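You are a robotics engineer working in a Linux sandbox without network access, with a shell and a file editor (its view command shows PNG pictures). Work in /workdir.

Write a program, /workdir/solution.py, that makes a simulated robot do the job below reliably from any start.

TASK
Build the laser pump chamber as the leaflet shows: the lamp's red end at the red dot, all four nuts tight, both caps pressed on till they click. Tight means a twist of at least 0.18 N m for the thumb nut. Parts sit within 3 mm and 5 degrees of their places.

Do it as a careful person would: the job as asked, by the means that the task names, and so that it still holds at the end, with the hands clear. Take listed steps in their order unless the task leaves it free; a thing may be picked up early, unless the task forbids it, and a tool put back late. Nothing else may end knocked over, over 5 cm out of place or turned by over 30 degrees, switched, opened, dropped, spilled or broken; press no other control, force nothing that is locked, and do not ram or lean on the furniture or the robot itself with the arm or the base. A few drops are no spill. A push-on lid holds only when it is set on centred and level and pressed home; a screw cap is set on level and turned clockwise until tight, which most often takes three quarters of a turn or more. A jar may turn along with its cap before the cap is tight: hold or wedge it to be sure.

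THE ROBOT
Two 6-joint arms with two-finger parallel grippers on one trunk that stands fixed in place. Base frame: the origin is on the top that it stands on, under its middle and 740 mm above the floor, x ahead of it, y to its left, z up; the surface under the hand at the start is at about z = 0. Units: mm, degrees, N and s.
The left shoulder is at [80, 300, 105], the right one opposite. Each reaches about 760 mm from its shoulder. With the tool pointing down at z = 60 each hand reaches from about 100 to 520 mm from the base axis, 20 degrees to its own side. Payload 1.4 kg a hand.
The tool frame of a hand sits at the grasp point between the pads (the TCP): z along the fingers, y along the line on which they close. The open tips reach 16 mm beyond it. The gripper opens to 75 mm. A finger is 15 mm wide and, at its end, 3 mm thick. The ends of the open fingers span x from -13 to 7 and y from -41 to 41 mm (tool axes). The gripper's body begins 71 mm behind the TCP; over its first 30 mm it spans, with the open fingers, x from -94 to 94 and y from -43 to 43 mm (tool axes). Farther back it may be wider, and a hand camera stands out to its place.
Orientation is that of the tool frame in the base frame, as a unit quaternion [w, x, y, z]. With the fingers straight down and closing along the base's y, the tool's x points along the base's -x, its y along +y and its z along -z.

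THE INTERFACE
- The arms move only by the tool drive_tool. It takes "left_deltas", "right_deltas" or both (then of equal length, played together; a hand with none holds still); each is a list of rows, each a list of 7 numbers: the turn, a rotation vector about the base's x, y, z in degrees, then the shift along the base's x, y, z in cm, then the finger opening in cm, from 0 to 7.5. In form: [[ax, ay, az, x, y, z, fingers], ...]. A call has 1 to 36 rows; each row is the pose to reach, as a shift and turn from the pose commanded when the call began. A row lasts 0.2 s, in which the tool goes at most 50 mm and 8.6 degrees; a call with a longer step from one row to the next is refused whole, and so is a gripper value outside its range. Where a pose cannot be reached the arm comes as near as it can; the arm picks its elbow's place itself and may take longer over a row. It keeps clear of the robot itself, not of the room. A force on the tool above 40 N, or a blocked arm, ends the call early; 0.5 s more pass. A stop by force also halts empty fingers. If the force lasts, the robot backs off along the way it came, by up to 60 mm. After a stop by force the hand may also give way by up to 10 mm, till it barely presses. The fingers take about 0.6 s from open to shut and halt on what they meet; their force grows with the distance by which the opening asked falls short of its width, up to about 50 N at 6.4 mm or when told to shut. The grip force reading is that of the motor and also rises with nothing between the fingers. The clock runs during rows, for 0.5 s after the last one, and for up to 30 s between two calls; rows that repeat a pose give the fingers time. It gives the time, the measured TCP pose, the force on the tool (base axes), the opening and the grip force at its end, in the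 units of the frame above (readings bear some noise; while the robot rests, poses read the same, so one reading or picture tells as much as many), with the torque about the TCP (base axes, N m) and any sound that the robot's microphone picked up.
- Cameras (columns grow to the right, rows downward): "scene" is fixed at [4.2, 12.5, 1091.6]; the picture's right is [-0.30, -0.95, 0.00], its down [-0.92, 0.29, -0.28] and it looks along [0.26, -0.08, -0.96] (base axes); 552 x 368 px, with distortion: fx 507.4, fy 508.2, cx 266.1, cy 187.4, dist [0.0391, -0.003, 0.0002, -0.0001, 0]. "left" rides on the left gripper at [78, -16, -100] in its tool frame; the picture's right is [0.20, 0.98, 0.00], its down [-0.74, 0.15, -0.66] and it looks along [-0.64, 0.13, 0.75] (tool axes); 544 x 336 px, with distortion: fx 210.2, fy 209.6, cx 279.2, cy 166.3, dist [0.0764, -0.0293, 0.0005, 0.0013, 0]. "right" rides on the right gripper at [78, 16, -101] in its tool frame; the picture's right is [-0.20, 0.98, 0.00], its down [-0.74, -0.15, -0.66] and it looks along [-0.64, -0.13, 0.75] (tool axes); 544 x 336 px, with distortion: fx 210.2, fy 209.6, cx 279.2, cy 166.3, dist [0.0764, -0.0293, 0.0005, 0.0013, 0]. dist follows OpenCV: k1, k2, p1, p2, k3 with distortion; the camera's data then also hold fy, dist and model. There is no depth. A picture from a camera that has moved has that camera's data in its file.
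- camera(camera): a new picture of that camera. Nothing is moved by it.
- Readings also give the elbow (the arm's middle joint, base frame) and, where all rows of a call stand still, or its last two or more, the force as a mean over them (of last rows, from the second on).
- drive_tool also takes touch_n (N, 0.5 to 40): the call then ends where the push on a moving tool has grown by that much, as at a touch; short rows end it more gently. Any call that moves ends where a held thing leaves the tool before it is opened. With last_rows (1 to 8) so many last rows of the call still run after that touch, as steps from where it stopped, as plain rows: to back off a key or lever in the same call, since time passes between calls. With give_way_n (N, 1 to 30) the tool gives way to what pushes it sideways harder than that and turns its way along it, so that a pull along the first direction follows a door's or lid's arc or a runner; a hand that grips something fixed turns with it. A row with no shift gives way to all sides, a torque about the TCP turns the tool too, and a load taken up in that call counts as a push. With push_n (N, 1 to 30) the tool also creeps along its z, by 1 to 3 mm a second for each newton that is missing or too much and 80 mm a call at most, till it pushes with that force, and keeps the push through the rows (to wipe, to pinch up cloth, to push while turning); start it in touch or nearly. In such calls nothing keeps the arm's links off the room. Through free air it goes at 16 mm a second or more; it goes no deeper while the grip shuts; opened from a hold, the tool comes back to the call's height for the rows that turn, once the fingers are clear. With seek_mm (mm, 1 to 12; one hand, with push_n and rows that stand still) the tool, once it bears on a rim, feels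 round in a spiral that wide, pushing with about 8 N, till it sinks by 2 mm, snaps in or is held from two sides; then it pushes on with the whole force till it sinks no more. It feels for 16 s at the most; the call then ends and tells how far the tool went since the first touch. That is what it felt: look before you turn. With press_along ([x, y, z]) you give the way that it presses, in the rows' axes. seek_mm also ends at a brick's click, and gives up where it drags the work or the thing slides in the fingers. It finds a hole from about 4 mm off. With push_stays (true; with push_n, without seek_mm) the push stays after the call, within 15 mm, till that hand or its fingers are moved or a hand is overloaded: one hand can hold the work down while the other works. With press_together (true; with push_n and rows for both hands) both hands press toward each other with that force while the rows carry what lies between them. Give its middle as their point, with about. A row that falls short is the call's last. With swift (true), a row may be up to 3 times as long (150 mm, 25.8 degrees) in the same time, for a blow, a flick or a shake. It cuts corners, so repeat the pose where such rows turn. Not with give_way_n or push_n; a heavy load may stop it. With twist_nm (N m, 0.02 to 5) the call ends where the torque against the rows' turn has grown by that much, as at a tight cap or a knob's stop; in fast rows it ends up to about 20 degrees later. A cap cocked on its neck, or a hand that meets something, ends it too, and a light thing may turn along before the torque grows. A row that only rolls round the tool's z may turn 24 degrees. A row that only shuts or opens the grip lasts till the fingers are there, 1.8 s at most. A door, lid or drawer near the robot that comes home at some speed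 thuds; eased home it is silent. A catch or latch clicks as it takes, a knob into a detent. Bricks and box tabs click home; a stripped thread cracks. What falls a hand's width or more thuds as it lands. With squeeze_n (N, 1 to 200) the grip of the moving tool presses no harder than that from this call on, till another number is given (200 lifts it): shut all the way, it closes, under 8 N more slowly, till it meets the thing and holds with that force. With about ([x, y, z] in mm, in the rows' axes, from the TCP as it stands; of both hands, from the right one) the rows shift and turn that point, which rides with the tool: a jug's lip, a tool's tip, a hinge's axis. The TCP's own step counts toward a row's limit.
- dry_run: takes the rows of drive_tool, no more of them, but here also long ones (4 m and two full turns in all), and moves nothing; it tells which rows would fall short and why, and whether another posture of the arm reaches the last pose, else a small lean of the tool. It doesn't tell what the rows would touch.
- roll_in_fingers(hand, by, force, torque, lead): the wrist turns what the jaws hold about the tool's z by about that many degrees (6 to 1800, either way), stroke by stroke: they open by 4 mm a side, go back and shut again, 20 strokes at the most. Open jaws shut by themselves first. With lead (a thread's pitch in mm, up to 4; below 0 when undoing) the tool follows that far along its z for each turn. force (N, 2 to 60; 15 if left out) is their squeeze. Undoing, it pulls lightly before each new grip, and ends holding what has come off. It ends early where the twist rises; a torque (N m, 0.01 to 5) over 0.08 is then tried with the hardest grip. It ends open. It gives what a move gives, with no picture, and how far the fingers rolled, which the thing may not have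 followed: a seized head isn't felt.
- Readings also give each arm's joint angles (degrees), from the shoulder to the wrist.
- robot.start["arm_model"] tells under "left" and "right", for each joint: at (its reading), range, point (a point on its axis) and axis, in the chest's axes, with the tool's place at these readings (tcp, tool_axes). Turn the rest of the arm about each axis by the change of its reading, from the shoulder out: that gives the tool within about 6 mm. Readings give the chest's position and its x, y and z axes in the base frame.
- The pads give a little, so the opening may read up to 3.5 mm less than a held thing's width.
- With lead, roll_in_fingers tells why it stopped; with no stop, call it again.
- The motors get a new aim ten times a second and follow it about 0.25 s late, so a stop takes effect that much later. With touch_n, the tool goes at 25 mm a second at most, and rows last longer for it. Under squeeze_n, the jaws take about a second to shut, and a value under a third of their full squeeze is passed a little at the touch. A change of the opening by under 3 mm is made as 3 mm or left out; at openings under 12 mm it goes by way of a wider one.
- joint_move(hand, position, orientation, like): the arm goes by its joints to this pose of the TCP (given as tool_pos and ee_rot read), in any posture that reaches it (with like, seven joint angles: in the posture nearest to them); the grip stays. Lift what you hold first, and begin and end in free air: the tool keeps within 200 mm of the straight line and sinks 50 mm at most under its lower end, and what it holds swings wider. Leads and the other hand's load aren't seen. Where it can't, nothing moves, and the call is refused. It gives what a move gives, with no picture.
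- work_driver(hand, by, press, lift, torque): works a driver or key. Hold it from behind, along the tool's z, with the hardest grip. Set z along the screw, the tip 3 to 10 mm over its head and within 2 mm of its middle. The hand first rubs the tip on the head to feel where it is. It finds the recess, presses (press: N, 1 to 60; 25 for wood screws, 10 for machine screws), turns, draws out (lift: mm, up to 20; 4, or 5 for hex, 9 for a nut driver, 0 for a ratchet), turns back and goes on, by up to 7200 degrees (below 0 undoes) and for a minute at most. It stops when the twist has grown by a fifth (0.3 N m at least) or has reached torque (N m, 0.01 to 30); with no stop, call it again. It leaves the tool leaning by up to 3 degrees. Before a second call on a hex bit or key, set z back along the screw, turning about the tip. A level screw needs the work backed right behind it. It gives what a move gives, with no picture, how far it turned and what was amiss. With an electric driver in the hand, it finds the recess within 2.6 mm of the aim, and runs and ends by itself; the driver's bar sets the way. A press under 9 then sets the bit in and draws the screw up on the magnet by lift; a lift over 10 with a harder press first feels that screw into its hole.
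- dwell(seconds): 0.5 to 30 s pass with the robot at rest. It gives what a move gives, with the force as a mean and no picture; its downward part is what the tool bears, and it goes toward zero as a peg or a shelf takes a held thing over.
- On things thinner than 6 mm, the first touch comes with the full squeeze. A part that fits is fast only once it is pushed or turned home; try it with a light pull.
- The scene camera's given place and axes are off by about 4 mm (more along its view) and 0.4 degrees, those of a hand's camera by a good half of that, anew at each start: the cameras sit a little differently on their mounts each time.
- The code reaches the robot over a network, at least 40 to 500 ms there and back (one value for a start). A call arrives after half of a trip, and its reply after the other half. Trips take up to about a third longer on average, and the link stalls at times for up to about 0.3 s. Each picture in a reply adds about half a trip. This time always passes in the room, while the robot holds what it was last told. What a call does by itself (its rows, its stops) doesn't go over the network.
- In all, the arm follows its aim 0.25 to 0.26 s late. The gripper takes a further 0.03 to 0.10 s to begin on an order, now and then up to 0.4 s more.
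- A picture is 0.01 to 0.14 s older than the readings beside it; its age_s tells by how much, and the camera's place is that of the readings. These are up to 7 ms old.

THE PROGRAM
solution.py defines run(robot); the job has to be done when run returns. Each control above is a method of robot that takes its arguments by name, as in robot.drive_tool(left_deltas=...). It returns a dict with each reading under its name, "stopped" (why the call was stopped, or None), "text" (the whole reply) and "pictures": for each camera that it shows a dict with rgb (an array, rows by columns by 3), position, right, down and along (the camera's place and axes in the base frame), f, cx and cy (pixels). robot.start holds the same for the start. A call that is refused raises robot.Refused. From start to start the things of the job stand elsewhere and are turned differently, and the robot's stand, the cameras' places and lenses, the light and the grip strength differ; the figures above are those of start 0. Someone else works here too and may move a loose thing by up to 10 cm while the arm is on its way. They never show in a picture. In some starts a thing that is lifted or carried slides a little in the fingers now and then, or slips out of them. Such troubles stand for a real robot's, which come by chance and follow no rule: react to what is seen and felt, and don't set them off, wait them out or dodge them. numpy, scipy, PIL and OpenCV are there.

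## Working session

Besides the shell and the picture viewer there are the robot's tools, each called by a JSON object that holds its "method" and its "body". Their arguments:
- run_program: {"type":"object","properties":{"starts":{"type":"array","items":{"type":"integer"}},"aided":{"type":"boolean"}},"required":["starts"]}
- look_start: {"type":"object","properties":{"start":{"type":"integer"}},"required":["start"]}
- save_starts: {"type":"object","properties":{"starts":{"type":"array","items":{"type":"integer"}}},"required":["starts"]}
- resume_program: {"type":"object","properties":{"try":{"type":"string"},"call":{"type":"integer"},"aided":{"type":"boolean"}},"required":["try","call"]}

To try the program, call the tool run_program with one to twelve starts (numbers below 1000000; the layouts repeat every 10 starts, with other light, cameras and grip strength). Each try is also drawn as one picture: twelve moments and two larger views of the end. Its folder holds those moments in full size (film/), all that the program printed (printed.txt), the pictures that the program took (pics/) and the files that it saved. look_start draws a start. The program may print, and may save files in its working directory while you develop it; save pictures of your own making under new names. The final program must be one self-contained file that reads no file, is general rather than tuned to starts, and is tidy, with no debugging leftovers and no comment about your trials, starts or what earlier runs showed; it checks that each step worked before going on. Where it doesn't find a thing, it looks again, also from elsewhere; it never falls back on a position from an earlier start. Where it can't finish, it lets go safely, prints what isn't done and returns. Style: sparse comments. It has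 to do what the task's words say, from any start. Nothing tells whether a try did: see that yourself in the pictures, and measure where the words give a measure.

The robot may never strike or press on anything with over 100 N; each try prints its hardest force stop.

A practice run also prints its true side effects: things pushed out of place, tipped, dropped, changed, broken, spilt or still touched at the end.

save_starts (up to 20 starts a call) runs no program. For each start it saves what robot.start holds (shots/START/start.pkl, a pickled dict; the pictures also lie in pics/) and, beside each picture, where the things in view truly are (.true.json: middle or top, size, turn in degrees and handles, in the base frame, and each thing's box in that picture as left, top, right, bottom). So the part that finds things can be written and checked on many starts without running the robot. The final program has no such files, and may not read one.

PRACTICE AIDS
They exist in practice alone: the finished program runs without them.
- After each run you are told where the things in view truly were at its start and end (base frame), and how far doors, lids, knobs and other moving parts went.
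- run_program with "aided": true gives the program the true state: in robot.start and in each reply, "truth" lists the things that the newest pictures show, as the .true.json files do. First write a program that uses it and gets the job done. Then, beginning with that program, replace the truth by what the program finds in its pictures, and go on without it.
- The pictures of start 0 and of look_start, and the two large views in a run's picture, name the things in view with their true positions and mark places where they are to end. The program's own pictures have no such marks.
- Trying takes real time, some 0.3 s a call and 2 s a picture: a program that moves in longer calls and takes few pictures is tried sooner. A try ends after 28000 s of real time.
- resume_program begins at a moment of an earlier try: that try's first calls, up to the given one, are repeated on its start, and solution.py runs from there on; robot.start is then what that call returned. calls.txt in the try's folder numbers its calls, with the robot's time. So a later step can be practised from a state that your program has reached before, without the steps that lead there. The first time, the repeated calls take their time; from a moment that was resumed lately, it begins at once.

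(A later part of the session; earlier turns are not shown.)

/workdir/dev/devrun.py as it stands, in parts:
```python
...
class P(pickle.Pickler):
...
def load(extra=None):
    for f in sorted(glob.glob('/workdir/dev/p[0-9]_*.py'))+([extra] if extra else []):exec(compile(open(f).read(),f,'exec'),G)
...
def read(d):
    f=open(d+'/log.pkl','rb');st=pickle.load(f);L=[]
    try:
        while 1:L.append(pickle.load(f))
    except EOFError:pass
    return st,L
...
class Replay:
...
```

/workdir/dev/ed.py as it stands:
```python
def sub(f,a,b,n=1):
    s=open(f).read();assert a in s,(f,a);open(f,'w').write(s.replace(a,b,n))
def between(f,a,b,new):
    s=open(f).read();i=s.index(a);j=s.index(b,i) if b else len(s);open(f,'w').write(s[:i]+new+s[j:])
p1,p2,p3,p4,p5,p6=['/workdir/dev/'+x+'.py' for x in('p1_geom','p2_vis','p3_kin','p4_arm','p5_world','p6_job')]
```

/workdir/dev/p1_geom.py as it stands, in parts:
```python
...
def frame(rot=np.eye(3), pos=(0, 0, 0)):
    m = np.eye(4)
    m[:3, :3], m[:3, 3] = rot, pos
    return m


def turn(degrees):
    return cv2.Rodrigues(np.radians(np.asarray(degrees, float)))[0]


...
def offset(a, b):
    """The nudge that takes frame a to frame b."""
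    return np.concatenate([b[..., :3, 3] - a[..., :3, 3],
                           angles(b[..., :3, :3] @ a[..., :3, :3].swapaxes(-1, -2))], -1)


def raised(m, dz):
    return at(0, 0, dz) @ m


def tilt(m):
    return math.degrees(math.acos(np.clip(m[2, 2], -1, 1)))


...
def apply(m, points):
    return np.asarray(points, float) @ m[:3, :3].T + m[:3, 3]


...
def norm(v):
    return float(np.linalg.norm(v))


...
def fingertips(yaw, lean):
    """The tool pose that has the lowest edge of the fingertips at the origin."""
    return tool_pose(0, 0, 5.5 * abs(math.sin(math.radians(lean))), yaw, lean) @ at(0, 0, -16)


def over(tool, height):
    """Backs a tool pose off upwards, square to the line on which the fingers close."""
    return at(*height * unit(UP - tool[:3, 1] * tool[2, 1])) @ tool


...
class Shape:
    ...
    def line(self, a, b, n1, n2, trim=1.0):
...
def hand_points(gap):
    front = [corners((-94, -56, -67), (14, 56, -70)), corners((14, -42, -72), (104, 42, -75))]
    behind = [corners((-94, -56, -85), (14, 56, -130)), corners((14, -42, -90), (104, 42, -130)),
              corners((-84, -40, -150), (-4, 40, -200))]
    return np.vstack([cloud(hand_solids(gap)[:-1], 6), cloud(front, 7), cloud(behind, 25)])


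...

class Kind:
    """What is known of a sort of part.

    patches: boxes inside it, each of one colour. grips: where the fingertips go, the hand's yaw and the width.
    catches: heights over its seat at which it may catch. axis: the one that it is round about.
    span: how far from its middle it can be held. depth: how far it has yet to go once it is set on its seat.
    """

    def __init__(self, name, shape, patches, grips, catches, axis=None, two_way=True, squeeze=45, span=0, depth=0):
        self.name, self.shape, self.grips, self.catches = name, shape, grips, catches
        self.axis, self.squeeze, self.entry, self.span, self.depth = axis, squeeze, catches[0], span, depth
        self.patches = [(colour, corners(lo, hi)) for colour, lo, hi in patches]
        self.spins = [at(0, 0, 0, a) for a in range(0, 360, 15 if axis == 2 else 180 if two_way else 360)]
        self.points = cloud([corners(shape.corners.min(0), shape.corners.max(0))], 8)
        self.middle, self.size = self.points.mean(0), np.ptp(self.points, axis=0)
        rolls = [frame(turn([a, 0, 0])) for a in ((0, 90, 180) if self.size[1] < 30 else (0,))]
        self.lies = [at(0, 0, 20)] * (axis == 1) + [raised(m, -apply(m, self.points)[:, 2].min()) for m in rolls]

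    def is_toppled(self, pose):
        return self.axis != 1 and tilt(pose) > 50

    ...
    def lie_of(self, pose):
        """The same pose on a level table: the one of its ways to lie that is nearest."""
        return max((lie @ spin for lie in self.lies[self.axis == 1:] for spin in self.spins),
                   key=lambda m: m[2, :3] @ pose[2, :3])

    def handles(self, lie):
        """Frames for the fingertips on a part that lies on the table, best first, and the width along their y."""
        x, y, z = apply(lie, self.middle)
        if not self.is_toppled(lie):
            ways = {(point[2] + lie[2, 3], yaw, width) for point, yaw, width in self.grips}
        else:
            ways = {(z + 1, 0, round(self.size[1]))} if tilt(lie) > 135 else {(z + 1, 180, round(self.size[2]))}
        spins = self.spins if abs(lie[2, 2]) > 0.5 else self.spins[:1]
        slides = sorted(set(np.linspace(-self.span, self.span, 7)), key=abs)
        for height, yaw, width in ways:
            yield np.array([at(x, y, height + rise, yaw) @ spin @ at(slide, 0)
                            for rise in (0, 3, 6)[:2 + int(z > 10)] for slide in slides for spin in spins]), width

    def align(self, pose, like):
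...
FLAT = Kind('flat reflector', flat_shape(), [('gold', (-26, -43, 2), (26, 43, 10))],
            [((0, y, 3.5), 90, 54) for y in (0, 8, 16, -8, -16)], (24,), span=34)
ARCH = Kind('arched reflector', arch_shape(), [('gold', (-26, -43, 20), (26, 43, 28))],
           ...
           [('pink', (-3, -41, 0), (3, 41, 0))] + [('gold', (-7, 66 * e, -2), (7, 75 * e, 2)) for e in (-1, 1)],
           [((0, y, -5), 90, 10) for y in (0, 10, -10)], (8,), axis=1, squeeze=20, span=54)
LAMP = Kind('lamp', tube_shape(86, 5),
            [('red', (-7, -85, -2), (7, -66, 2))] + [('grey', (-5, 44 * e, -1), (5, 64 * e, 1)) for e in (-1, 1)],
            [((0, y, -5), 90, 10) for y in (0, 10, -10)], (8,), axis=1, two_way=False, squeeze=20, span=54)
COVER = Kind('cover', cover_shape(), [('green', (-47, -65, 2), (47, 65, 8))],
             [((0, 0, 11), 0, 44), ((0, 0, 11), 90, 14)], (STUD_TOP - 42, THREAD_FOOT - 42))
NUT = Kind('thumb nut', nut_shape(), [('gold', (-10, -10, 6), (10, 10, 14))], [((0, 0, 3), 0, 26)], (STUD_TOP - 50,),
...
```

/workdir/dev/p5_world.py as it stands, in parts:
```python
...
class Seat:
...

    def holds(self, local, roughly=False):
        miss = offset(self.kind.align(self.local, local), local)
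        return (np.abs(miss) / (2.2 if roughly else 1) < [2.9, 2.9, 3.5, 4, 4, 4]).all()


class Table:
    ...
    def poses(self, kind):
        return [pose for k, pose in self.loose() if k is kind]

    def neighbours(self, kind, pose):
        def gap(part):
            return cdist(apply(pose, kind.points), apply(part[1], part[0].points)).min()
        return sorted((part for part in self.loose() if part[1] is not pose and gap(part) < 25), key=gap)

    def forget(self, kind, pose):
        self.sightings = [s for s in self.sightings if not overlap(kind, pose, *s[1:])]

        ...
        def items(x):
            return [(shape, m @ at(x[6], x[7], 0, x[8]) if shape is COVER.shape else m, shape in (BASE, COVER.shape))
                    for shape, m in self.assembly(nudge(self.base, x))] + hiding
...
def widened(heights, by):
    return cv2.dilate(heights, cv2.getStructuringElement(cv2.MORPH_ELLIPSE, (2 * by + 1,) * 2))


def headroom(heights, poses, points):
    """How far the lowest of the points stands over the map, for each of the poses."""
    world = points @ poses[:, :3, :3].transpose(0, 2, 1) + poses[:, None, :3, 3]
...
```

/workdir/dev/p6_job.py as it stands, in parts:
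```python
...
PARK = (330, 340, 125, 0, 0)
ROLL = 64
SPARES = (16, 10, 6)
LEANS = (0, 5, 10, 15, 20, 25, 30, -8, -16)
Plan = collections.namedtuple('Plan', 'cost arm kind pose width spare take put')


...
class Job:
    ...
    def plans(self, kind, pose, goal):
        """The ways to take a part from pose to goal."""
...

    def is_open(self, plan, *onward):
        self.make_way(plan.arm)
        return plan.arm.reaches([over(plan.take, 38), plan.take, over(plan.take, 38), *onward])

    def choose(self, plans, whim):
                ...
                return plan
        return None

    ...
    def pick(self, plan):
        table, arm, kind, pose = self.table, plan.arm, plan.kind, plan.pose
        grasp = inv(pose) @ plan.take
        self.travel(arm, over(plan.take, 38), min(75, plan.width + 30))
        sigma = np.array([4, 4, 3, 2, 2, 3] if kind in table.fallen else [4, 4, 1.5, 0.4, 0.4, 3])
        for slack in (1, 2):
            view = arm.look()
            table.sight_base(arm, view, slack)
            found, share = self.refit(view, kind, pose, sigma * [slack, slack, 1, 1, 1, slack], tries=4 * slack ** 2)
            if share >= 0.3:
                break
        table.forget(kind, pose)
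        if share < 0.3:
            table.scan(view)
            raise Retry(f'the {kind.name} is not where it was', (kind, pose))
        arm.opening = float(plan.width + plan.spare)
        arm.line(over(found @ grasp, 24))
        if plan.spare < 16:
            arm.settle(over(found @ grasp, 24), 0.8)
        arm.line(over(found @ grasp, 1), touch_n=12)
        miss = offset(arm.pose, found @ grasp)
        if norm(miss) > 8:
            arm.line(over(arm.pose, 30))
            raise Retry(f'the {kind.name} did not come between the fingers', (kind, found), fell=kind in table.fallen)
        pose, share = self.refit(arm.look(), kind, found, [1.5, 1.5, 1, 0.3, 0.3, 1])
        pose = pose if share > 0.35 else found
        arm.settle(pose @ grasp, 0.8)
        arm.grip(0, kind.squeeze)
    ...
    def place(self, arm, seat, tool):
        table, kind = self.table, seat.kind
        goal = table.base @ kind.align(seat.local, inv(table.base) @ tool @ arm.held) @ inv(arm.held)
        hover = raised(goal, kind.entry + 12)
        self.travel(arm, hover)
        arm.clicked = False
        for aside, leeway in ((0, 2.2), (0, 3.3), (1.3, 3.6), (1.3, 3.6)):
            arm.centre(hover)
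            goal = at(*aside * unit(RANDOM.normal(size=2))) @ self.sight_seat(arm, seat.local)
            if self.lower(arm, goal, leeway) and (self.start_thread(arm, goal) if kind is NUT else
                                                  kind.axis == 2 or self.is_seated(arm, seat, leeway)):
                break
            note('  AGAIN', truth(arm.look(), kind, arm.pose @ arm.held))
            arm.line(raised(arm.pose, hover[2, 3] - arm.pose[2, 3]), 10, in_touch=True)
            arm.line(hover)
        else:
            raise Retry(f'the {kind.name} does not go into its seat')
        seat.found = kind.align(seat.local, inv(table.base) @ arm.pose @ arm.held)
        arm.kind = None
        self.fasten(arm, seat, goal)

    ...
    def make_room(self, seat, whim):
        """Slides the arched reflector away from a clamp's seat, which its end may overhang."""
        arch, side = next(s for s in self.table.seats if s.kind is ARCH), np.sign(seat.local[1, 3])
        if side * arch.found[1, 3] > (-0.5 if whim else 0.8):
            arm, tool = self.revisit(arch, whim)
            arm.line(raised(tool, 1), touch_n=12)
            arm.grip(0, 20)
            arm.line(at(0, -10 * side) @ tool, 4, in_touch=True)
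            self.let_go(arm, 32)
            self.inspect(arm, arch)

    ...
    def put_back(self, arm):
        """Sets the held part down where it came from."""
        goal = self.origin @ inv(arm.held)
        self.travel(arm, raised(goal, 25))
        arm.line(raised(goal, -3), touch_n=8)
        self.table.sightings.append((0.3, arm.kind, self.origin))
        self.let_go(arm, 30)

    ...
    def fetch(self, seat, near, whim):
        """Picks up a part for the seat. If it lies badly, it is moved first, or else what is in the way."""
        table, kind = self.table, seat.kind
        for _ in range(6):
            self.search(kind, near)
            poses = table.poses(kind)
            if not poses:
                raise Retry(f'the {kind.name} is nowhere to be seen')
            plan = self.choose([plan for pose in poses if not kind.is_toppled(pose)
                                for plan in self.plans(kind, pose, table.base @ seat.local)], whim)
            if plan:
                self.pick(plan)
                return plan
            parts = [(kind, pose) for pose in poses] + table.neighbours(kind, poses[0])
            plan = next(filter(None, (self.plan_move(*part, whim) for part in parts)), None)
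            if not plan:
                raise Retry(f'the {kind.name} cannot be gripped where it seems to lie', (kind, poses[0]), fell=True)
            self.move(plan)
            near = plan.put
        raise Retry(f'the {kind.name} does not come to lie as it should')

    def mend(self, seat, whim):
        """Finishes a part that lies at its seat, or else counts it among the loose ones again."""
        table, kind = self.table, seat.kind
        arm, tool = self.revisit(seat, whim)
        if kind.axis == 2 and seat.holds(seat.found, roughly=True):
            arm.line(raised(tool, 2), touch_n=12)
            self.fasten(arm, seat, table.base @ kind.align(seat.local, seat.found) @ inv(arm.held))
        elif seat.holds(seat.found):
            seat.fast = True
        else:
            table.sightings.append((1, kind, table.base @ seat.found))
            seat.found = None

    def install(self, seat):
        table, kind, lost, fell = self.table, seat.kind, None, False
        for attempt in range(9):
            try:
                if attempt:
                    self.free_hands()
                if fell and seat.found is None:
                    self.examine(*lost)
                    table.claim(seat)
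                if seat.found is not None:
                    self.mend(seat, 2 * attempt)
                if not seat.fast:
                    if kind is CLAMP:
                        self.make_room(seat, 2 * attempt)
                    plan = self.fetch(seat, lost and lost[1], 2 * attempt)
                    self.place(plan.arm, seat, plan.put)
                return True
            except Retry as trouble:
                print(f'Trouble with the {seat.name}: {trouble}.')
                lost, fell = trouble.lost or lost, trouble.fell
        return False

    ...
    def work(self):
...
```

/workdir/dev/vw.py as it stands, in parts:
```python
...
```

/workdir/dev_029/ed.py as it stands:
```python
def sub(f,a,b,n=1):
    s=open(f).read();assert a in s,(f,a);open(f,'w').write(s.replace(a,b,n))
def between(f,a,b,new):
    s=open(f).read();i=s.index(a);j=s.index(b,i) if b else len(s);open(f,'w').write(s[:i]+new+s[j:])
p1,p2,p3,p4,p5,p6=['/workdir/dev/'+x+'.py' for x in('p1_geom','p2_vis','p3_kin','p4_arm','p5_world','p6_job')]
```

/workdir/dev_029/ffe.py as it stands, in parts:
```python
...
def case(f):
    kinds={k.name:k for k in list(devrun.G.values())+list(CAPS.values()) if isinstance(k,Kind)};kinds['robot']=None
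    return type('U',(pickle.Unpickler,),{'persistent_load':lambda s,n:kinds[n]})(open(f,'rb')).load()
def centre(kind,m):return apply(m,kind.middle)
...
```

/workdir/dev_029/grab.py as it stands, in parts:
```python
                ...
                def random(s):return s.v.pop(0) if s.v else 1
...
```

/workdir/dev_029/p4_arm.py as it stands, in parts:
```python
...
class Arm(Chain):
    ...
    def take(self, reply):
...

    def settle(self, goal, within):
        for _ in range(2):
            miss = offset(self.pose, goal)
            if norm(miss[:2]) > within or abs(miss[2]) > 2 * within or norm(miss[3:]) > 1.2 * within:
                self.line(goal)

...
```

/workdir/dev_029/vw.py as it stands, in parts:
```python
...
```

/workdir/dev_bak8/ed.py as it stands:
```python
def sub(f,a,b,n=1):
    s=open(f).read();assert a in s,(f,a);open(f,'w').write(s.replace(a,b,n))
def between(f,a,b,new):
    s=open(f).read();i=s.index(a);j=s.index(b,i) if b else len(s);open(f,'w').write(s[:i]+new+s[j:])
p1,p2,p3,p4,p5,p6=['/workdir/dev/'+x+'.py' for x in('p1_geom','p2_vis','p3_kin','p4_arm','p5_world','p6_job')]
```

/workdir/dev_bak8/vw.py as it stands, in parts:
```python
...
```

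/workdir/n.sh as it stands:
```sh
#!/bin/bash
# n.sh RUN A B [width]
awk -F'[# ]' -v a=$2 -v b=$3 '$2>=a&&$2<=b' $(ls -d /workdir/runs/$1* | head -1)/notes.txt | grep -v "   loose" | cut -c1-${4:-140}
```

```bash
cd /workdir; python3 - <<'E'
import sys;sys.path.insert(0,'dev')
import devrun
for r in ('029_start63','029_start69'):
    st,L=devrun.read('runs/'+r)
    print([(t['name'],t['centre'],t['yaw']) for t in st['truth'] if 'flash' in t['name'] or 'rod' in t['name'] or 'rest' in t['name']])
E
grep "search\|world" runs/029_start63/notes.txt | head -5 | cut -c1-700; python3 dev/vw.py 1 029_start63:21 029_start63:23 029_start63:37 029_start69:21
```

```text
[('laser rod', [329.0, 296.0, 20.0], -74.0), ('tube rest', [307.0, 290.0, 10.0], -74.0)]
[('laser rod', [347.0, 280.0, 20.0], -86.0), ('tube rest', [324.0, 279.0, 10.0], -86.0)]
#40 search lamp right [300.0 -360.0 125.0] 0
#42 search lamp right [400.0 -360.0 125.0] 0
#44 search lamp right [300.0 -170.0 125.0] 0
#46 search lamp right [220.0 -60.0 125.0] 0
#48 search lamp right [220.0 -340.0 125.0] 0
```

View /workdir/v/a.png

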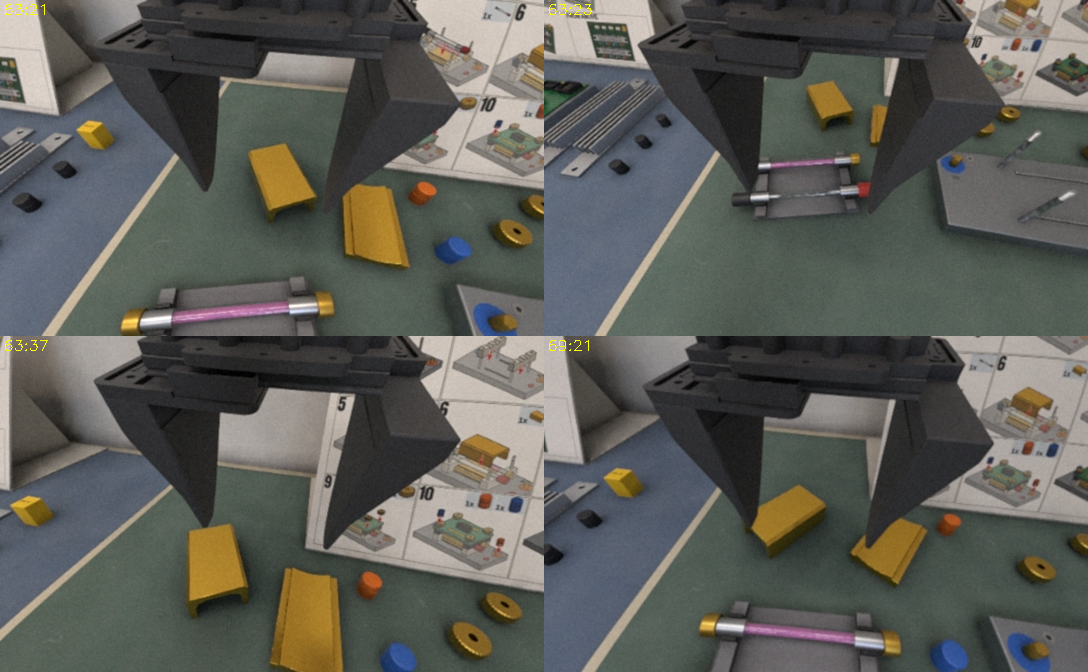

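```bash
cd /workdir; python3 - <<'E'
import re,glob,sys,collections
sys.path.insert(0,'dev');import devrun,numpy as np
R=collections.defaultdict(list)
for d in sorted(glob.glob('runs/02[679]*')):
    notes=open(d+'/notes.txt').read()
    ev=[(int(n),k,'D') for n,k in re.findall(r'#(\d+) DROP (\D+) [\d.]+',notes)]+[(int(n),k,'N') for n,k in re.findall(r'#(\d+) PRINT .*: the (\D+) slipped out',notes)]
    if not ev:continue
    st,L=devrun.read(d)
    for n,k,tag in ev:
        def T(i):return [t for t in (L[i][2].get('truth') or []) if devrun.NAMES[k] in t['name'] and t['centre'][1]<450 and 'rest' not in t['name'] and (k!='lamp' or 'clamp' not in t['name'])] if i<len(L) and not isinstance(L[i][2],str) else []
        side=[s for s in ('left','right') if s+'_deltas' in L[n-1][1]]
        p=np.array(L[n-1][2][side[0]+'_tool_pos']) if side else None
        c=[t for i in range(n+1,n+12) if i<len(L) and L[i][0]=='camera' for t in T(i)]
        if not c or p is None:R[k].append('?');continue
        t=min(c,key=lambda t:np.linalg.norm(t['centre'][:2]-p[:2]))
        R[k].append(f"{tag}{t['tilt']}/z{t['centre'][2]:.0f}")
for k,v in R.items():print(k,' '.join(v))
E
```

```text
saddle N0/z12 N180/z12 D0/z32 D90/z29 D90/z9 D0/z12 D0/z32 D0/z12 D0/z32 D90/z9 D90/z9 D99/z20 D0/z32 N0/z12 D90/z32 D0/z12 N0/z32
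clamp N90/z9 D90/z9 D0/z53 D180/z9 D0/z9 D13/z19 D0/z9 D0/z9 D0/z53 D90/z9 D0/z9 D0/z9 D0/z53 D0/z9 N0/z9
flat reflector D0/z7 D0/z7 D23/z24 D157/z17 D0/z7 N0/z7
laser rod D90/z31 D71/z22 D5/z9 D137/z9 D39/z9 D2/z9 D114/z9 N119/z9 D14/z22
cover D0/z13 D11/z25 D12/z26 N0/z13
thumb nut D0/z77 D0/z8 ? ? D90/z13 D0/z8 D0/z8 D180/z8 D0/z8 D0/z8
lamp D135/z19 D63/z45 N171/z19 N170/z18 D25/z20 D45/z20 D165/z20 D9/z44 D30/z19 D160/z32 D9/z20
arched reflector D0/z15 D27/z57 N0/z15 D0/z15 D18/z23 D180/z15 D0/z15 D0/z15 D0/z15 D0/z15
blue cap D90/z29 D0/z11 D180/z11 D0/z11
orange cap D90/z9 D0/z11 D90/z9
```

```bash
cd /workdir; grep -H "lies.*t\(90\|180\)$" runs/02[79]*/notes.txt | cut -c6-100 | awk '{print}' | head -70 | awk -F: '{if($1!=p)printf "\n%s:",substr($1,1,11);p=$1; split($2,a," "); printf " %s",a[1]}'; echo; grep -H "plan thumb nut\|plan blue cap\|plan orange cap" runs/029*/notes.txt | awk '$NF>40' | cut -c6-170
```

```text
027_start63: #216
027_start64: #58 #90 #96 #102 #108 #114 #120 #126 #132
027_start66: #472 #506 #1093 #1122 #1147
027_start67: #94
027_start68: #618 #641 #665 #689
029_start60: #619 #625 #631 #637 #643 #649 #655 #661
029_start61: #657 #681
029_start62: #476 #491
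029_start64: #59
029_start65: #225 #554
029_start66: #67 #116
029_start67: #356 #678 #702 #778 #785 #793 #814 #822 #828 #834 #841
029_start68: #78 #103 #138 #175
029_start61/notes.txt:#683 plan orange cap 1.39 left 16 12.01 [-3.3 17.8 10.8] 0.97 30.00 [380.0 330.0 22.9] 64.61
029_start67/notes.txt:#680 plan blue cap 2.35 left 16 0.42 [0.0 -0.0 -6.2] 15.00 15.00 [470.0 240.0 21.0] 64.00
029_start67/notes.txt:#704 plan blue cap 2.57 left 16 0.28 [0.0 17.0 10.8] 14.48 30.00 [470.0 360.0 21.0] 64.00
```

```bash
cd /workdir; ./n.sh 029_start61 640 720 150 | grep -v "colour\|fallen"; echo; ./n.sh 027_start68 605 720 150 | grep -v "colour\|fallen\|stroke" | head -40; echo; grep -A14 "DROP arched" runs/027_start6*/notes.txt | grep "t180" | head -3 | cut -c1-150
```

```text
#641 refit orange cap 0.26 1.00 0.54 [-0.9 0.0 -0.6 -0.0 -0.0 -0.0] Terr[-1.2 -0.9 1.3]y-99t90
#644 gripped [-0.0 -0.1 -3.2 0.1 0.1 0.2] [0.6 1.1 1.9 -0.0 -0.2 0.0] 17.00
#646   wide [0.3 -0.1 0.1 -0.0 -0.3 0.0] 0.38 [-1.0 -0.1 2.8 -0.0 2.0 0.0] 0.47
#646 hold orange cap 0.38 [0.3 -0.1 0.1 -0.0 -0.3 0.0] 17.00 Terr[1.6 -1.6 2.1]y-88t95
#647 DROP orange cap 0.44 [493.7 25.3 45.4]
#648 PRINT Trouble with the orange cap: test drop.
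#657   lies [484.1 35.6 9.0] 89.95 Terr[-0.4 0.2 -0.0]y-76t90
#659 plan orange cap 2.68 left 16 24.99 [-6.8 17.8 10.8] -77.08 -0.00 [410.0 300.0 26.7] 25.00
#661 refit orange cap 0.75 1.00 0.81 [-0.9 1.4 1.9 -0.0 0.1 1.3] Terr[-1.2 1.4 1.9]y-76t90
#664 refit orange cap 0.37 1.00 0.67 [-0.5 1.4 -0.3 0.0 -0.0 -0.1] Terr[-1.7 2.9 1.6]y-76t90
#667 gripped [-0.9 0.1 -5.8 0.5 0.6 -0.3] [-0.6 -0.8 1.3 -0.4 -0.1 0.1] 21.10
#669 hold orange cap 0.45 [0.7 -0.3 0.4 -0.0 -0.0 -0.1] 21.10 Terr[-2.0 3.6 -1.6]y-76t90
#672   set down [0.1 -1.3 1.3 -0.0 0.3 -0.2] [-3.0 1.2 4.3]
#681   lies [420.4 312.8 8.1] 90.33 Terr[-1.4 1.1 -0.9]y0t90
#683 plan orange cap 1.39 left 16 12.01 [-3.3 17.8 10.8] 0.97 30.00 [380.0 330.0 22.9] 64.61
#685 refit orange cap 0.88 1.00 0.82 [-1.5 -0.3 2.2 0.1 0.0 -0.9] Terr[-3.1 0.7 1.2]y0t90
#688 refit orange cap 0.78 1.00 0.60 [-0.9 -0.3 -0.3 0.0 0.0 -0.1] Terr[-4.0 0.4 0.8]y0t90
#690 gripped [0.6 1.2 -2.9 0.1 0.2 0.5] [-0.6 0.6 1.8 0.1 0.1 -0.1] 21.40
#692 hold orange cap 0.54 [-1.3 -0.0 -0.3 -0.0 0.0 0.0] 21.40 Terr[-2.8 0.7 1.5]y1t91
#695   set down [0.5 1.9 3.1 1.0 0.4 0.5] [-0.2 -0.5 2.0]
#705   lies [385.7 323.3 -1.8] 0.09 Terr[-1.3 1.3 -2.1]y25t0
#706 plan orange cap 16.41 left 16 30.04 [-8.0 0.0 22.6] -0.00 -15.02 [355.2 -154.8 42.8] 30.00
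#708 refit orange cap 0.81 1.00 0.94 [-1.0 -0.3 -0.1 0.5 -1.5 0.0] Terr[-2.6 0.9 -2.2]y25t0
#711 refit orange cap 0.64 1.00 0.78 [0.8 0.4 -0.4 0.0 0.0 0.0] Terr[-1.8 1.3 -2.6]y25t0
#714 gripped [-0.1 0.4 -2.9 -0.1 0.5 0.3] [-1.0 -1.0 1.0 -0.2 -0.1 -0.2] 17.00
#716 hold orange cap 0.51 [-1.2 -0.1 -0.4 -0.0 0.3 0.0] 17.00 Terr[-1.6 0.3 -1.7]y25t0
#717 EVENT None None True
#718 PRINT Trouble with the orange cap: the left arm was held up on its way.

#605 refit thumb nut 0.70 1.00 0.95 [0.5 0.3 0.5 -0.1 -0.0 -0.0] Terr[3.5 -0.8 -0.5]y-82t0
#608 gripped [1.9 0.2 0.8 0.3 -0.4 -0.0] [0.2 -0.7 1.4 0.1 0.2 0.0] 24.80
#610 hold thumb nut 0.85 [0.8 0.1 0.8 0.1 0.5 -0.0] 24.80 Terr[3.1 -0.2 0.2]y-82t0
#611 DROP thumb nut 0.27 [413.7 -44.6 92.9]
#612 EVENT thud None False
#612 PRINT Trouble with the near right thumb nut: test drop.
#618   lies [437.3 -32.9 13.1] 89.95 Terr[8.5 -0.0 0.1]y-63t90
#619 plan thumb nut 35.89 right 0.00 [-0.0 17.0 7.5] -65.64 30.00
#622 refit thumb nut 0.61 1.00 0.97 [-0.7 0.7 0.5 -0.4 0.9 1.3] Terr[7.9 0.5 0.7]y-63t90
#625 refit thumb nut 0.39 1.00 0.90 [-0.2 -0.8 0.3 0.0 0.0 0.3] Terr[7.7 -0.3 1.1]y-63t90
#626 gripped [0.0 1.0 -1.4 0.0 0.2 0.2] [-0.0 0.4 -0.3 0.1 -0.2 0.0] 14.40
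#628   wide [-0.7 -0.1 -0.2 0.1 0.0 -0.1] 0.41 [-5.6 0.7 10.6 0.1 -0.0 0.1] 0.49
#628 hold thumb nut 0.41 [-0.7 -0.1 -0.2 0.1 0.0 -0.1] 14.40 Terr[3.6 -2.3 2.7]y-64t90
#631   set down [-0.8 2.7 -0.1 2.0 0.2 -0.1] [-0.1 0.7 2.9]
#641   lies [316.1 -337.9 14.2] 179.88 Terr[-1.9 -0.9 -1.3]y17t180
#642 plan thumb nut 31.31 right 0.00 [-0.0 0.0 -9.5] -15.00 30.00
#644 refit thumb nut 0.71 1.00 0.92 [-0.3 0.0 1.6 -0.6 0.1 0.0] Terr[-2.2 -1.0 0.3]y17t180
#647 refit thumb nut 0.62 1.00 0.94 [0.4 1.2 0.3 0.0 0.0 -0.0] Terr[-1.8 0.3 0.5]y17t180
#650 gripped [-0.6 0.2 0.9 -0.1 0.2 0.3] [-0.1 0.0 0.4 0.2 -0.1 0.1] 24.80
#652 hold thumb nut 0.65 [0.5 0.1 0.0 0.0 -0.0 -0.0] 24.80 Terr[-2.8 0.9 1.1]y17t180
#655   set down [-2.2 2.5 -1.7 2.4 0.3 -0.4] [-0.5 1.9 4.5]
#665   lies [298.8 -344.6 16.1] 179.97 Terr[-2.2 0.4 0.6]y72t180
#666 plan thumb nut 31.20 right 0.00 [-0.0 0.0 -9.5] 0.00 30.00
#668 refit thumb nut 0.65 1.00 0.92 [-0.2 -2.0 0.1 -0.2 0.3 0.0] Terr[-2.4 -1.6 0.7]y72t180
#671 refit thumb nut 0.61 1.00 0.95 [0.0 2.2 0.8 -0.0 -0.0 0.0] Terr[-2.4 0.6 1.4]y72t180
#674 gripped [-0.7 0.8 -1.5 -0.0 0.3 0.4] [1.4 -0.3 1.1 0.0 -0.4 -0.1] 24.40
#676 hold thumb nut 0.63 [-0.2 0.3 -0.1 0.1 0.0 0.0] 24.40 Terr[-2.8 0.3 2.3]y72t180
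#679   set down [-1.0 2.0 -0.5 1.7 0.6 -0.1] [-0.7 -0.8 2.8]
#689   lies [345.9 -320.9 11.9] 90.28 Terr[-1.6 -0.6 -1.1]y30t90
#690 plan thumb nut 31.09 right 0.00 [0.0 17.0 7.4] 28.02 30.00
#692 refit thumb nut 0.62 1.00 0.95 [0.2 -0.5 2.5 0.3 0.2 0.7] Terr[-1.3 -1.0 1.4]y30t90
#695 refit thumb nut 0.54 1.00 0.95 [-0.7 0.7 -0.1 -0.0 -0.0 -0.1] Terr[-2.1 -0.3 1.3]y30t90
#698 gripped [0.3 0.1 -0.6 -0.0 -0.2 0.2] [0.8 -0.5 1.2 0.1 0.0 -0.2] 14.60
#700 hold thumb nut 0.71 [0.6 0.1 0.0 0.4 -0.0 -0.1] 14.60 Terr[-3.4 -1.3 1.9]y22t88
#703   set down [0.3 0.9 3.6 0.8 -0.1 -0.0] [-0.7 -0.2 2.6]
#713   lies [345.6 -328.3 -0.5] 0.49 Terr[-2.4 -0.2 -1.0]y-44t0
#714 plan thumb nut 1.97 right 0.49 [0.0 0.0 19.0] 0.00 88.96
#716 refit thumb nut 0.75 1.00 0.94 [0.3 -0.0 1.3 0.4 0.2 -0.0] Terr[-2.1 -0.3 0.3]y-44t0
#719 refit thumb nut 0.69 1.00 0.95 [0.5 0.7 0.1 -0.0 -0.0 0.0] Terr[-1.5 0.4 0.4]y-44t0
```

```bash
cd /workdir; ./n.sh 029_start61 575 641 150 | grep -v "colour\|fallen" | tail -32; python3 - <<'E'
import re,glob,collections,numpy as np
R=collections.defaultdict(list)
for d in sorted(glob.glob('/workdir/runs/02[679]*')):
    prev=''
    for l in open(d+'/notes.txt'):
        m=re.match(r'#\d+ refit (\D+) ([\d.]+) ([\d.]+) ([\d.]+) .*Terr\[(.*)\]y-?\d+t(\d+)',l)
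        if m and ' plan ' in prev and np.linalg.norm(np.array(m[5].split(),float))<12:R[m[1],'first'].append(float(m[2]))
        m=re.match(r'#\d+ hold (\D+) ([\d.]+)',l)
        if m:R[m[1],'hold'].append(float(m[2]))
        m=re.match(r'#\d+ PLACED (?:left |right |far |near )*(\D+) ([\d.]+)',l)
        if m:R[m[1],'placed'].append(float(m[2]))
        if ' base ' not in l:prev=l
for k in sorted({k for k,_ in R}):print(k,*[(t,len(R[k,t]),np.sort(R[k,t])[:4].tolist(),np.percentile(R[k,t],(10,50)).round(2).tolist()) for t in('first','hold','placed')])
E
```

```text
#582 EVENT snap None False
#582   press 24 [1.8 -2.0 3.5 -0.6 -0.5 0.1] [-0.4 1.0 20.5]
#585 refit blue cap 0.55 0.94 0.93 [-0.4 -0.2 0.2 0.1 0.3 0.0] Terr[-0.6 -0.1 -0.9]y-126t0
#585 PLACED blue cap 0.55 [-0.4 -0.2 0.2 0.1 0.3 -0.0] T[363.0 57.0 32.0]y-126t0
#585 CHECKPOINT
#587 plan orange cap 7.48 right 16 30.03 [-2.1 -7.7 22.6] 75.00 29.98 [356.0 -160.9 42.8] 30.00
#589 refit orange cap 0.02 1.00 0.00 [2.5 0.1 0.2 0.0 0.0 0.0] Terr[-41.6 -153.7 1.2]y-99t90
#590 refit orange cap 0.06 1.00 0.00 [16.2 2.1 0.6 0.0 0.0 0.0] Terr[-27.9 -151.7 1.6]y-99t90
#590 PRINT Trouble with the orange cap: the orange cap is not where it was.
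#594 lagging [-1.2 -2.0 -5.2 -0.3 0.2 -0.1] [0.2 -0.5 0.2]
#597 search orange cap left [420.0 60.0 125.0] 0
#600 search orange cap right [420.0 -60.0 125.0] 0
#602 search orange cap right [345.0 0.0 115.0] 0
#605 search orange cap left [335.0 54.0 115.0] 0
#607 search orange cap left [345.0 0.0 115.0] 0
#609 search orange cap left [335.0 40.0 114.0] 0
#612 search orange cap right [335.0 -54.0 115.0] 0
#615 search orange cap left [335.0 70.0 115.0] 0
#616 lagging [-2.2 4.5 0.1 0.0 0.3 0.6] [1.2 0.5 0.4]
#619 search orange cap right [335.0 -40.0 114.0] 0
#621 search orange cap right [335.0 -70.0 115.0] 0
#624 search orange cap left [430.0 220.0 130.0] 1
#625 plan orange cap 17.19 left 16 29.99 [-5.7 5.7 22.6] -45.00 -15.02 [355.2 -154.8 42.8] 30.00
#627 refit orange cap 0.28 1.00 0.62 [2.8 -1.5 1.1 -0.0 0.1 0.0] Terr[-2.2 0.7 2.3]y-99t90
#628 refit orange cap 0.29 1.00 0.50 [12.3 -3.8 0.1 -0.0 -0.0 -0.0] Terr[7.3 -1.6 1.3]y-99t90
#628 PRINT Trouble with the orange cap: the orange cap is not where it was.
#633 search orange cap left [430.0 220.0 130.0] 1
#634 plan orange cap 17.19 left 16 29.99 [-5.7 5.7 22.6] -45.00 -15.02 [355.2 -154.8 42.8] 30.00
#635 lagging [2.7 1.5 -4.9 0.2 0.6 -0.5] [-0.3 0.6 0.1]
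#637 refit orange cap 0.24 1.00 0.72 [0.6 -0.5 0.2 -0.0 0.0 0.0] Terr[-3.9 2.2 1.7]y-99t90
#638 refit orange cap 0.31 1.00 0.61 [4.2 -3.6 0.4 -0.0 -0.0 -0.0] Terr[-0.3 -0.9 1.9]y-99t90
#641 refit orange cap 0.26 1.00 0.54 [-0.9 0.0 -0.6 -0.0 -0.0 -0.0] Terr[-1.2 -0.9 1.3]y-99t90
arched reflector ('first', 63, [0.37, 0.39, 0.39, 0.4], [0.48, 0.75]) ('hold', 143, [0.19, 0.22, 0.23, 0.23], [0.29, 0.7]) ('placed', 74, [0.62, 0.64, 0.65, 0.66], [0.68, 0.77])
blue cap ('first', 25, [0.61, 0.65, 0.67, 0.69], [0.68, 0.78]) ('hold', 44, [0.07, 0.51, 0.59, 0.61], [0.61, 0.78]) ('placed', 19, [0.48, 0.5, 0.53, 0.53], [0.52, 0.58])
clamp ('first', 73, [0.3, 0.34, 0.36, 0.41], [0.49, 0.58]) ('hold', 204, [0.36, 0.39, 0.41, 0.43], [0.53, 0.67]) ('placed', 44, [0.56, 0.59, 0.62, 0.62], [0.62, 0.7])
cover ('first', 21, [0.72, 0.72, 0.72, 0.73], [0.72, 0.77]) ('hold', 74, [0.19, 0.37, 0.51, 0.65], [0.69, 0.75]) ('placed', 22, [0.71, 0.73, 0.73, 0.74], [0.73, 0.78])
flat reflector ('first', 26, [0.42, 0.56, 0.56, 0.57], [0.56, 0.63]) ('hold', 93, [0.23, 0.26, 0.3, 0.3], [0.47, 0.59]) ('placed', 25, [0.36, 0.45, 0.47, 0.52], [0.49, 0.57])
lamp ('first', 29, [0.35, 0.38, 0.44, 0.46], [0.46, 0.58]) ('hold', 80, [0.26, 0.27, 0.3, 0.47], [0.53, 0.63]) ('placed', 24, [0.46, 0.47, 0.52, 0.53], [0.52, 0.59])
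laser rod ('first', 31, [0.41, 0.63, 0.63, 0.64], [0.64, 0.72]) ('hold', 81, [0.47, 0.48, 0.48, 0.49], [0.54, 0.67]) ('placed', 24, [0.56, 0.62, 0.66, 0.66], [0.66, 0.7])
orange cap ('first', 18, [0.28, 0.62, 0.75, 0.76], [0.71, 0.8]) ('hold', 43, [0.07, 0.38, 0.45, 0.51], [0.54, 0.7]) ('placed', 18, [0.55, 0.59, 0.6, 0.66], [0.6, 0.68])
saddle ('first', 75, [0.78, 0.78, 0.81, 0.81], [0.83, 0.86]) ('hold', 195, [0.22, 0.66, 0.69, 0.72], [0.76, 0.83]) ('placed', 56, [0.83, 0.84, 0.84, 0.85], [0.86, 0.89])
thumb nut ('first', 119, [0.2, 0.24, 0.61, 0.62], [0.65, 0.69]) ('hold', 203, [0.41, 0.41, 0.55, 0.57], [0.72, 0.82]) ('placed', 63, [0.66, 0.66, 0.66, 0.66], [0.69, 0.75])
```

```bash
cd /workdir; grep -H "arched.*t180\|lies.*t180" runs/02[679]*/notes.txt | cut -c6-150 | head -12; grep -H "DROP arched" runs/02[79]*/notes.txt | cut -c6-120
```

```text
026_start58/notes.txt:#59   lies [282.6 -186.0 23.7] 179.34 Terr[2.5 1.8 -0.3]y81t180
027_start66/notes.txt:#472   lies [426.2 20.9 16.8] 178.94 Terr[4.3 -2.9 -1.2]y31t180
027_start66/notes.txt:#1122   lies [469.3 362.7 16.1] 179.71 Terr[6.2 -1.3 0.6]y-75t180
027_start68/notes.txt:#641   lies [316.1 -337.9 14.2] 179.88 Terr[-1.9 -0.9 -1.3]y17t180
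027_start68/notes.txt:#665   lies [298.8 -344.6 16.1] 179.97 Terr[-2.2 0.4 0.6]y72t180
029_start62/notes.txt:#476   lies [453.9 -85.8 16.3] 179.93 Terr[1.0 0.2 0.8]y-119t180
029_start62/notes.txt:#491   lies [453.9 -85.8 16.3] 179.93 Terr[1.0 0.2 0.8]y-119t180
029_start65/notes.txt:#225   lies [399.2 101.5 2.0] 0.85 Terr[0.3 -0.3 2.2]y-6t180
029_start65/notes.txt:#228 refit arched reflector 0.39 1.00 0.78 [-0.2 0.2 0.2 0.4 0.0 -0.0] Terr[0.1 -0.2 2.3]y-6t180
029_start65/notes.txt:#231 refit arched reflector 0.35 0.99 0.75 [0.5 -0.7 0.6 0.1 -0.2 -0.2] Terr[0.5 -0.9 3.0]y-6t180
029_start65/notes.txt:#287 refit arched reflector 0.44 1.00 0.74 [6.2 5.5 -9.3 1.5 0.2 -1.5] Terr[6.7 5.2 -6.3]y-8t180
029_start65/notes.txt:#290 refit arched reflector 0.33 1.00 0.71 [-0.5 -1.3 2.0 0.0 -0.1 0.1] Terr[6.2 3.9 -4.3]y-8t180
027_start65/notes.txt:#203 DROP arched reflector 0.48 [454.9 77.6 35.3]
027_start66/notes.txt:#209 DROP arched reflector 0.86 [361.6 20.9 89.4]
029_start60/notes.txt:#237 DROP arched reflector 0.05 [450.9 344.6 36.8]
029_start61/notes.txt:#235 DROP arched reflector 0.66 [421.7 27.2 84.6]
029_start65/notes.txt:#209 DROP arched reflector 0.83 [368.3 -20.8 88.8]
029_start66/notes.txt:#381 DROP arched reflector 0.60 [420.2 102.6 69.2]
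029_start67/notes.txt:#295 DROP arched reflector 0.49 [427.4 154.8 43.9]
029_start68/notes.txt:#318 DROP arched reflector 0.23 [473.6 254.7 43.5]
029_start69/notes.txt:#252 DROP arched reflector 0.30 [460.9 224.5 44.3]
```

```bash
cd /workdir; cat > /tmp/e.py <<'E'
exec(open('/workdir/dev/ed.py').read())
sub(p1,'''    span: how far from its middle it can be held. depth: how far it has yet to go once it is set on its seat.
    """

    def __init__(self, name, shape, patches, grips, catches, axis=None, two_way=True, squeeze=45, span=0, depth=0):
''','''    span: how far from its middle it can be held. depth: how far it has yet to go once it is set on its seat.
    rolls: the turns about its length in which it may come to lie after a fall.
    """

    def __init__(self, name, shape, patches, grips, catches, axis=None, two_way=True, squeeze=45, span=0, depth=0,
                 rolls=(90, 180)):
''')
sub(p1,'''        rolls = [frame(turn([a, 0, 0])) for a in ((0, 90, 180) if self.size[1] < 30 else (0,))]
        self.lies = [at(0, 0, 20)] * (axis == 1) + [raised(m, -apply(m, self.points)[:, 2].min()) for m in rolls]
''','''        lies = [np.eye(4)] + [frame(turn([a, 0, 0])) @ at(0, 0, 0, 90 * (self.size[1] > 30)) for a in rolls]
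        self.lies = [at(0, 0, 20)] * (axis == 1) + [raised(m, -apply(m, self.points)[:, 2].min()) for m in lies]
''')
between(p1,'''        x, y, z = apply(lie, self.middle)
''','''        for height, yaw, width in ways:''','''        x, y, z = apply(lie, self.middle)
        length, breadth, _ = np.ptp(apply(lie, self.shape.corners), axis=0).round()
        spins = self.spins if abs(lie[2, 2]) > 0.5 else self.spins[:1]
        slides = sorted(set(np.linspace(-self.span, self.span, 7)), key=abs)
        if not self.is_toppled(lie):
            ways = {(point[2] + lie[2, 3], yaw, width) for point, yaw, width in self.grips}
        elif breadth > BROAD:
            ways, slides = [(z - 3, 0, breadth)], slides[-3:-2]
        else:
            ways = [(z + 1, 0, breadth), (z + 1, 90, length)][:1 + (length < BROAD and len(spins) == 1)]
''')
sub(p1,'''class Kind:
''','''BROAD = 50  # a broader part is turned end over end


class Kind:
''')
sub(p1,"(24,), span=34)","(24,), span=34, rolls=(180,))")
sub(p1,"axis=1, squeeze=20, span=54)","axis=1, squeeze=20, span=54, rolls=())")
sub(p1,"two_way=False, squeeze=20, span=54)","two_way=False, squeeze=20, span=54, rolls=())")
sub(p1,"(STUD_TOP - 42, THREAD_FOOT - 42))","(STUD_TOP - 42, THREAD_FOOT - 42), rolls=())")
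sub(p1,"ways, slides = [(z - 3, 0, breadth)], slides[-3:-2]","ways, slides = [(z - 3, 0, breadth)], [5 - self.span]")

sub(p4,'''    def settle(self''','''    def feel(self, goal):
        """Goes to a pose unless it touches something. The joints' friction may feign a touch, so it tries twice."""
        self.line(goal, touch_n=12)
        if self.stopped and norm(offset(self.pose, goal)) > 6:
            self.line(goal, touch_n=12)

    def settle(self''')
sub(p6,"arm.line(over(found @ grasp, 1), touch_n=12)","arm.feel(over(found @ grasp, 1))")
sub(p6,"arm.line(raised(tool, 1), touch_n=12)","arm.feel(raised(tool, 1))")
sub(p6,"arm.line(raised(tool, 2), touch_n=12)","arm.feel(raised(tool, 2))")
sub(p6,"arm.line(raised(goal, -3), touch_n=8)","arm.feel(raised(goal, -3))")
sub(p6,"ROLL = 64\n","")
between(p6,"    def holds(self","    def is_open",'''    def holds(self, kind, pose):
        """The ways to get hold of a part however it lies; their put is the same hold on a level table."""
        maps, lie = self.maps((kind, pose)), kind.lie_of(pose)
        for arm, (handles, width), lean, yaw in itertools.product(self.arms, kind.handles(lie), WIDE_LEANS, (0, 180)):
            level = handles @ fingertips(yaw, lean)
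            tools = pose @ inv(lie) @ level
            costs = np.array([self.costs(arm, tools, 30, width + spare, maps) + (16 - spare) / 2 for spare in SPARES])
            costs += np.linspace(0, 5, len(tools)) + abs(lean) / 5
            j, i = np.unravel_index(costs.argmin(), costs.shape)
            if np.isfinite(costs[j, i]):
                yield Plan(costs[j, i], arm, kind, pose, width, SPARES[j], tools[i], level[i])

    @staticmethod
    def rolls(hold):
        """The ways to turn a held part so far that, set down and let go, it falls onto a better face."""
        held, across = inv(hold.take) @ hold.pose, hold.put[:3, 1]
        turns = [115 * across] if hold.width > BROAD else [64 * np.cross(across, UP), 72 * across]
        for vector in turns + [-vector for vector in turns]:
            tool = frame(turn(vector) @ hold.put[:3, :3])
            part = apply(tool @ held, hold.kind.shape.corners)[:, 2].min()
            drop = max(0, part - apply(tool, hand_points(hold.width))[:, 2].min())
            if tilt(tool @ held) < tilt(hold.put @ held) - 55 and drop < 18:
                yield hold._replace(cost=hold.cost + drop / 2, put=raised(tool, drop - part))

    def set_downs(self, hold):
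        """The free spots at which a held part can be set down."""
        arm, tool = hold.arm, at(*-hold.put[:2, 3]) @ hold.put
        roomy = [widened(heights, 4 * (i + 2)) for i, heights in enumerate(self.maps((hold.kind, hold.pose)))]
        spots = np.array([at(x, y, 0, yaw) for x in range(200, 480, 30) for y in range(-360, 380, 30)
                          if roomy[1][x, y + MAP_ORIGIN[1]] < 1 for yaw in range(0, 360, 30)])
        spots = spots[np.linalg.norm(spots[:, :2, 3] - arm.points[0, :2], axis=1) > 190]
        part = apply(tool @ inv(hold.take) @ hold.pose, hold.kind.points)
        tools = spots[headroom(roomy[1], spots, part * [1, 1, 0]) > -1] @ tool
        costs = sum(self.costs(arm, raised(tools, 4) @ at(0, 0, -back), 30, hold.width, roomy) for back in (0, 35))
        costs += np.abs(tools[:, 1, 3] - 300 * arm.sign) / 50
        costs += np.linalg.norm(tools[:, :3, 3] - hold.take[:3, 3], axis=1) / 100
        return [hold._replace(cost=costs[i], put=tools[i]) for i in np.argsort(costs)[:10] if np.isfinite(costs[i])]

    def plan_move(self, kind, pose, whim):
        """A way to bring a part to a free spot, and to turn it on the way if it has toppled."""
        plain = list(self.holds(kind, pose))
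        for holds in ([rolled for hold in plain for rolled in self.rolls(hold)], plain):
            holds.sort(key=lambda hold: hold.cost + whim * RANDOM.random())
            for hold in itertools.islice(filter(self.is_open, holds), 6):
                plan = self.choose(self.set_downs(hold), whim)
                if plan:
                    return plan
        return None

''')
sub(p6,"LEANS = (0, 5, 10, 15, 20, 25, 30, -8, -16)\n","LEANS = (0, 5, 10, 15, 20, 25, 30, -8, -16)\nWIDE_LEANS = (0, 12, 25, 38, -12, -25, -36)\n")
sub(p6,'''            if share >= 0.3:
                break
        table.forget(kind, pose)
        if share < 0.3:
''','''            if share >= enough:
                break
        table.forget(kind, pose)
        if share < enough:
''')
sub(p6,"        for slack in (1, 2):\n","        enough = 0.45 if kind.axis == 2 else 0.3\n        for slack in (1, 2):\n")
sub(p6,'''                lost, fell = trouble.lost or lost, trouble.fell
''','''                lost, fell = trouble.lost or lost, trouble.fell or bool(trouble.lost and lost)
                if attempt:
                    table.fallen.add(kind)
''')
sub(p6,'''            parts = [(kind, pose) for pose in poses] + table.neighbours(kind, poses[0])
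''','''            parts = table.neighbours(kind, goal) + [(kind, pose) for pose in poses] + table.neighbours(kind, poses[0])
''')
sub(p6,'''        table, kind = self.table, seat.kind
        for _ in range(6):''','''        table, kind, goal = self.table, seat.kind, self.table.base @ seat.local
        for _ in range(6):''')
sub(p6,'''                                for plan in self.plans(kind, pose, table.base @ seat.local)], whim)''','''                                for plan in self.plans(kind, pose, goal)], whim)''')
E
python3 /tmp/e.py; cat dev/grab.py; ls ff | tr '\n' ' '
```

```text
# replays runs and saves every find_fallen case to ff/
exec(open('/workdir/dev/sv.py').read())
import os,re
for d in sys.argv[1:]:
    devrun.load(d+'/extra.py' if os.path.exists(d+'/extra.py') else None);G=devrun.G
    notes=open(d+'/notes.txt').read()
    want=[int(n) for n in re.findall(r'#(\d+) fallen',notes)]
    states=sorted(int(f.split('_')[-1][:-4]) for f in glob.glob(d+'/state_*.pkl'))
    st,L=devrun.read(d)
    orig=G['Table'].find_fallen
    for s in sorted({max(x for x in states if x<w) for w in want}):
        nxt=min([x for x in states if x>s],default=1e9);mine=[w for w in want if s<w<=nxt][:3]
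        R=devrun.Replay(d);R.L=R.L[s:];R.upto=max(mine)+1
        job=devrun.restore(f'{d}/state_{s}.pkl',R)
        def ff(self,views,kind,spot):
            n=devrun.N[0];T=[]
            for c in L[max(0,n-12):n][::-1]:
                if isinstance(c[2],dict):T+=[t for t in c[2].get('truth') or [] if t['name'] and not any(t['name']==u['name'] and np.linalg.norm(np.array(t['centre'])-u['centre'])<3 for u in T)]
            devrun.P(open(f'ff/{d[5:8]}_{d.split("start")[1]}_{n}.pkl','wb')).dump((job,views,kind,spot,T));print(d[5:],n,kind.name)
            orig(self,views,kind,spot)
        G['Table'].find_fallen=ff
        if 'DROPPED' in G:
            cuts=[(int(a),float(b)) for a,b in re.findall(r'#(\d+) DROP \D+ ([\d.]+)',notes) if s<int(a)<=nxt]
            G['DROPPED'].clear()
            class Rg:
                def __init__(s):s.v=[0,cuts[0][1]**(1/1.5)] if cuts else [1]
                def random(s):return s.v.pop(0) if s.v else 1
            G['RNG'][0]=Rg()
        try:job.work()
        except devrun.End:pass
027_60_107.pkl 027_61_130.pkl 027_62_82.pkl 027_63_216.pkl 027_63_278.pkl 027_63_297.pkl 027_63_324.pkl 027_63_642.pkl 027_64_58.pkl 027_65_169.pkl 027_65_213.pkl 027_65_318.pkl 027_65_540.pkl 027_66_1093.pkl 027_66_131.pkl 027_66_175.pkl 027_66_216.pkl 027_66_472.pkl 027_66_574.pkl 027_66_858.pkl 027_66_882.pkl 027_66_906.pkl 027_67_118.pkl 027_67_194.pkl 027_67_235.pkl 027_67_254.pkl 027_67_344.pkl 027_67_94.pkl 027_68_618.pkl 027_68_70.pkl 027_69_596.pkl 
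```

```bash
cd /workdir; cat > dev/grab3.py <<'E'
# replays 029 from its start with that run's code and saves the find_fallen cases
import sys,glob;sys.path.insert(0,'/workdir/dev')
import devrun,numpy as np
G=devrun.G;d='runs/029_start'+sys.argv[1]
for f in sorted(glob.glob('/workdir/dev_029/p[0-9]_*.py'))+[d+'/extra.py']:exec(compile(open(f).read(),f,'exec'),G)
R=devrun.Replay(d,int(sys.argv[2]));L=R.L;job=G['Job'](R);orig=G['Table'].find_fallen
def ff(self,views,kind,spot):
    n=devrun.N[0];T=[]
    for c in L[max(0,n-12):n][::-1]:
        if isinstance(c[2],dict):T+=[t for t in c[2].get('truth') or [] if t['name'] and not any(t['name']==u['name'] and np.linalg.norm(np.array(t['centre'])-u['centre'])<3 for u in T)]
    devrun.P(open(f'ff/029_{sys.argv[1]}_{n}.pkl','wb')).dump((job,views,kind,spot,T))
    return orig(self,views,kind,spot)
G['Table'].find_fallen=ff
try:job.work()
except devrun.End:pass
print(d,'done',devrun.N[0])
E
python3 - <<'E'
exec(open('/workdir/dev/ed.py').read())
sub('/workdir/dev/ffe.py',"    return type('U',(pickle.Unpickler,),{'persistent_load':lambda s,n:kinds[n]})(open(f,'rb')).load()","""    c=type('U',(pickle.Unpickler,),{'persistent_load':lambda s,n:kinds[n]})(open(f,'rb')).load()
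    if isinstance(c[0],Job):
        tb=c[0].table;l=tb.leaflet
        if len(l)==4:tb.leaflet=np.vstack([l[:2],l[:2]+(l[2:]-l[:2])*18/250,l[2:]])
    return c""")
E
grep "DROP flat" runs/029_start64/notes.txt; export OMP_NUM_THREADS=1; time (printf "63 106\n64 240\n65 226\n60 620\n67 780\n62 478\n" | xargs -P2 -L1 timeout 560 python3 dev/grab3.py 2>&1 | grep -v "^Trouble" | tail)
```

```text
#152 DROP flat reflector 0.68 [377.3 3.5 96.3]
runs/029_start63 done 106
runs/029_start64 done 240
runs/029_start65 done 226
runs/029_start60 done 620
runs/029_start67 done 780
runs/029_start62 done 478
real	4m58.214s
user	8m57.035s
sys	0m2.587s
```

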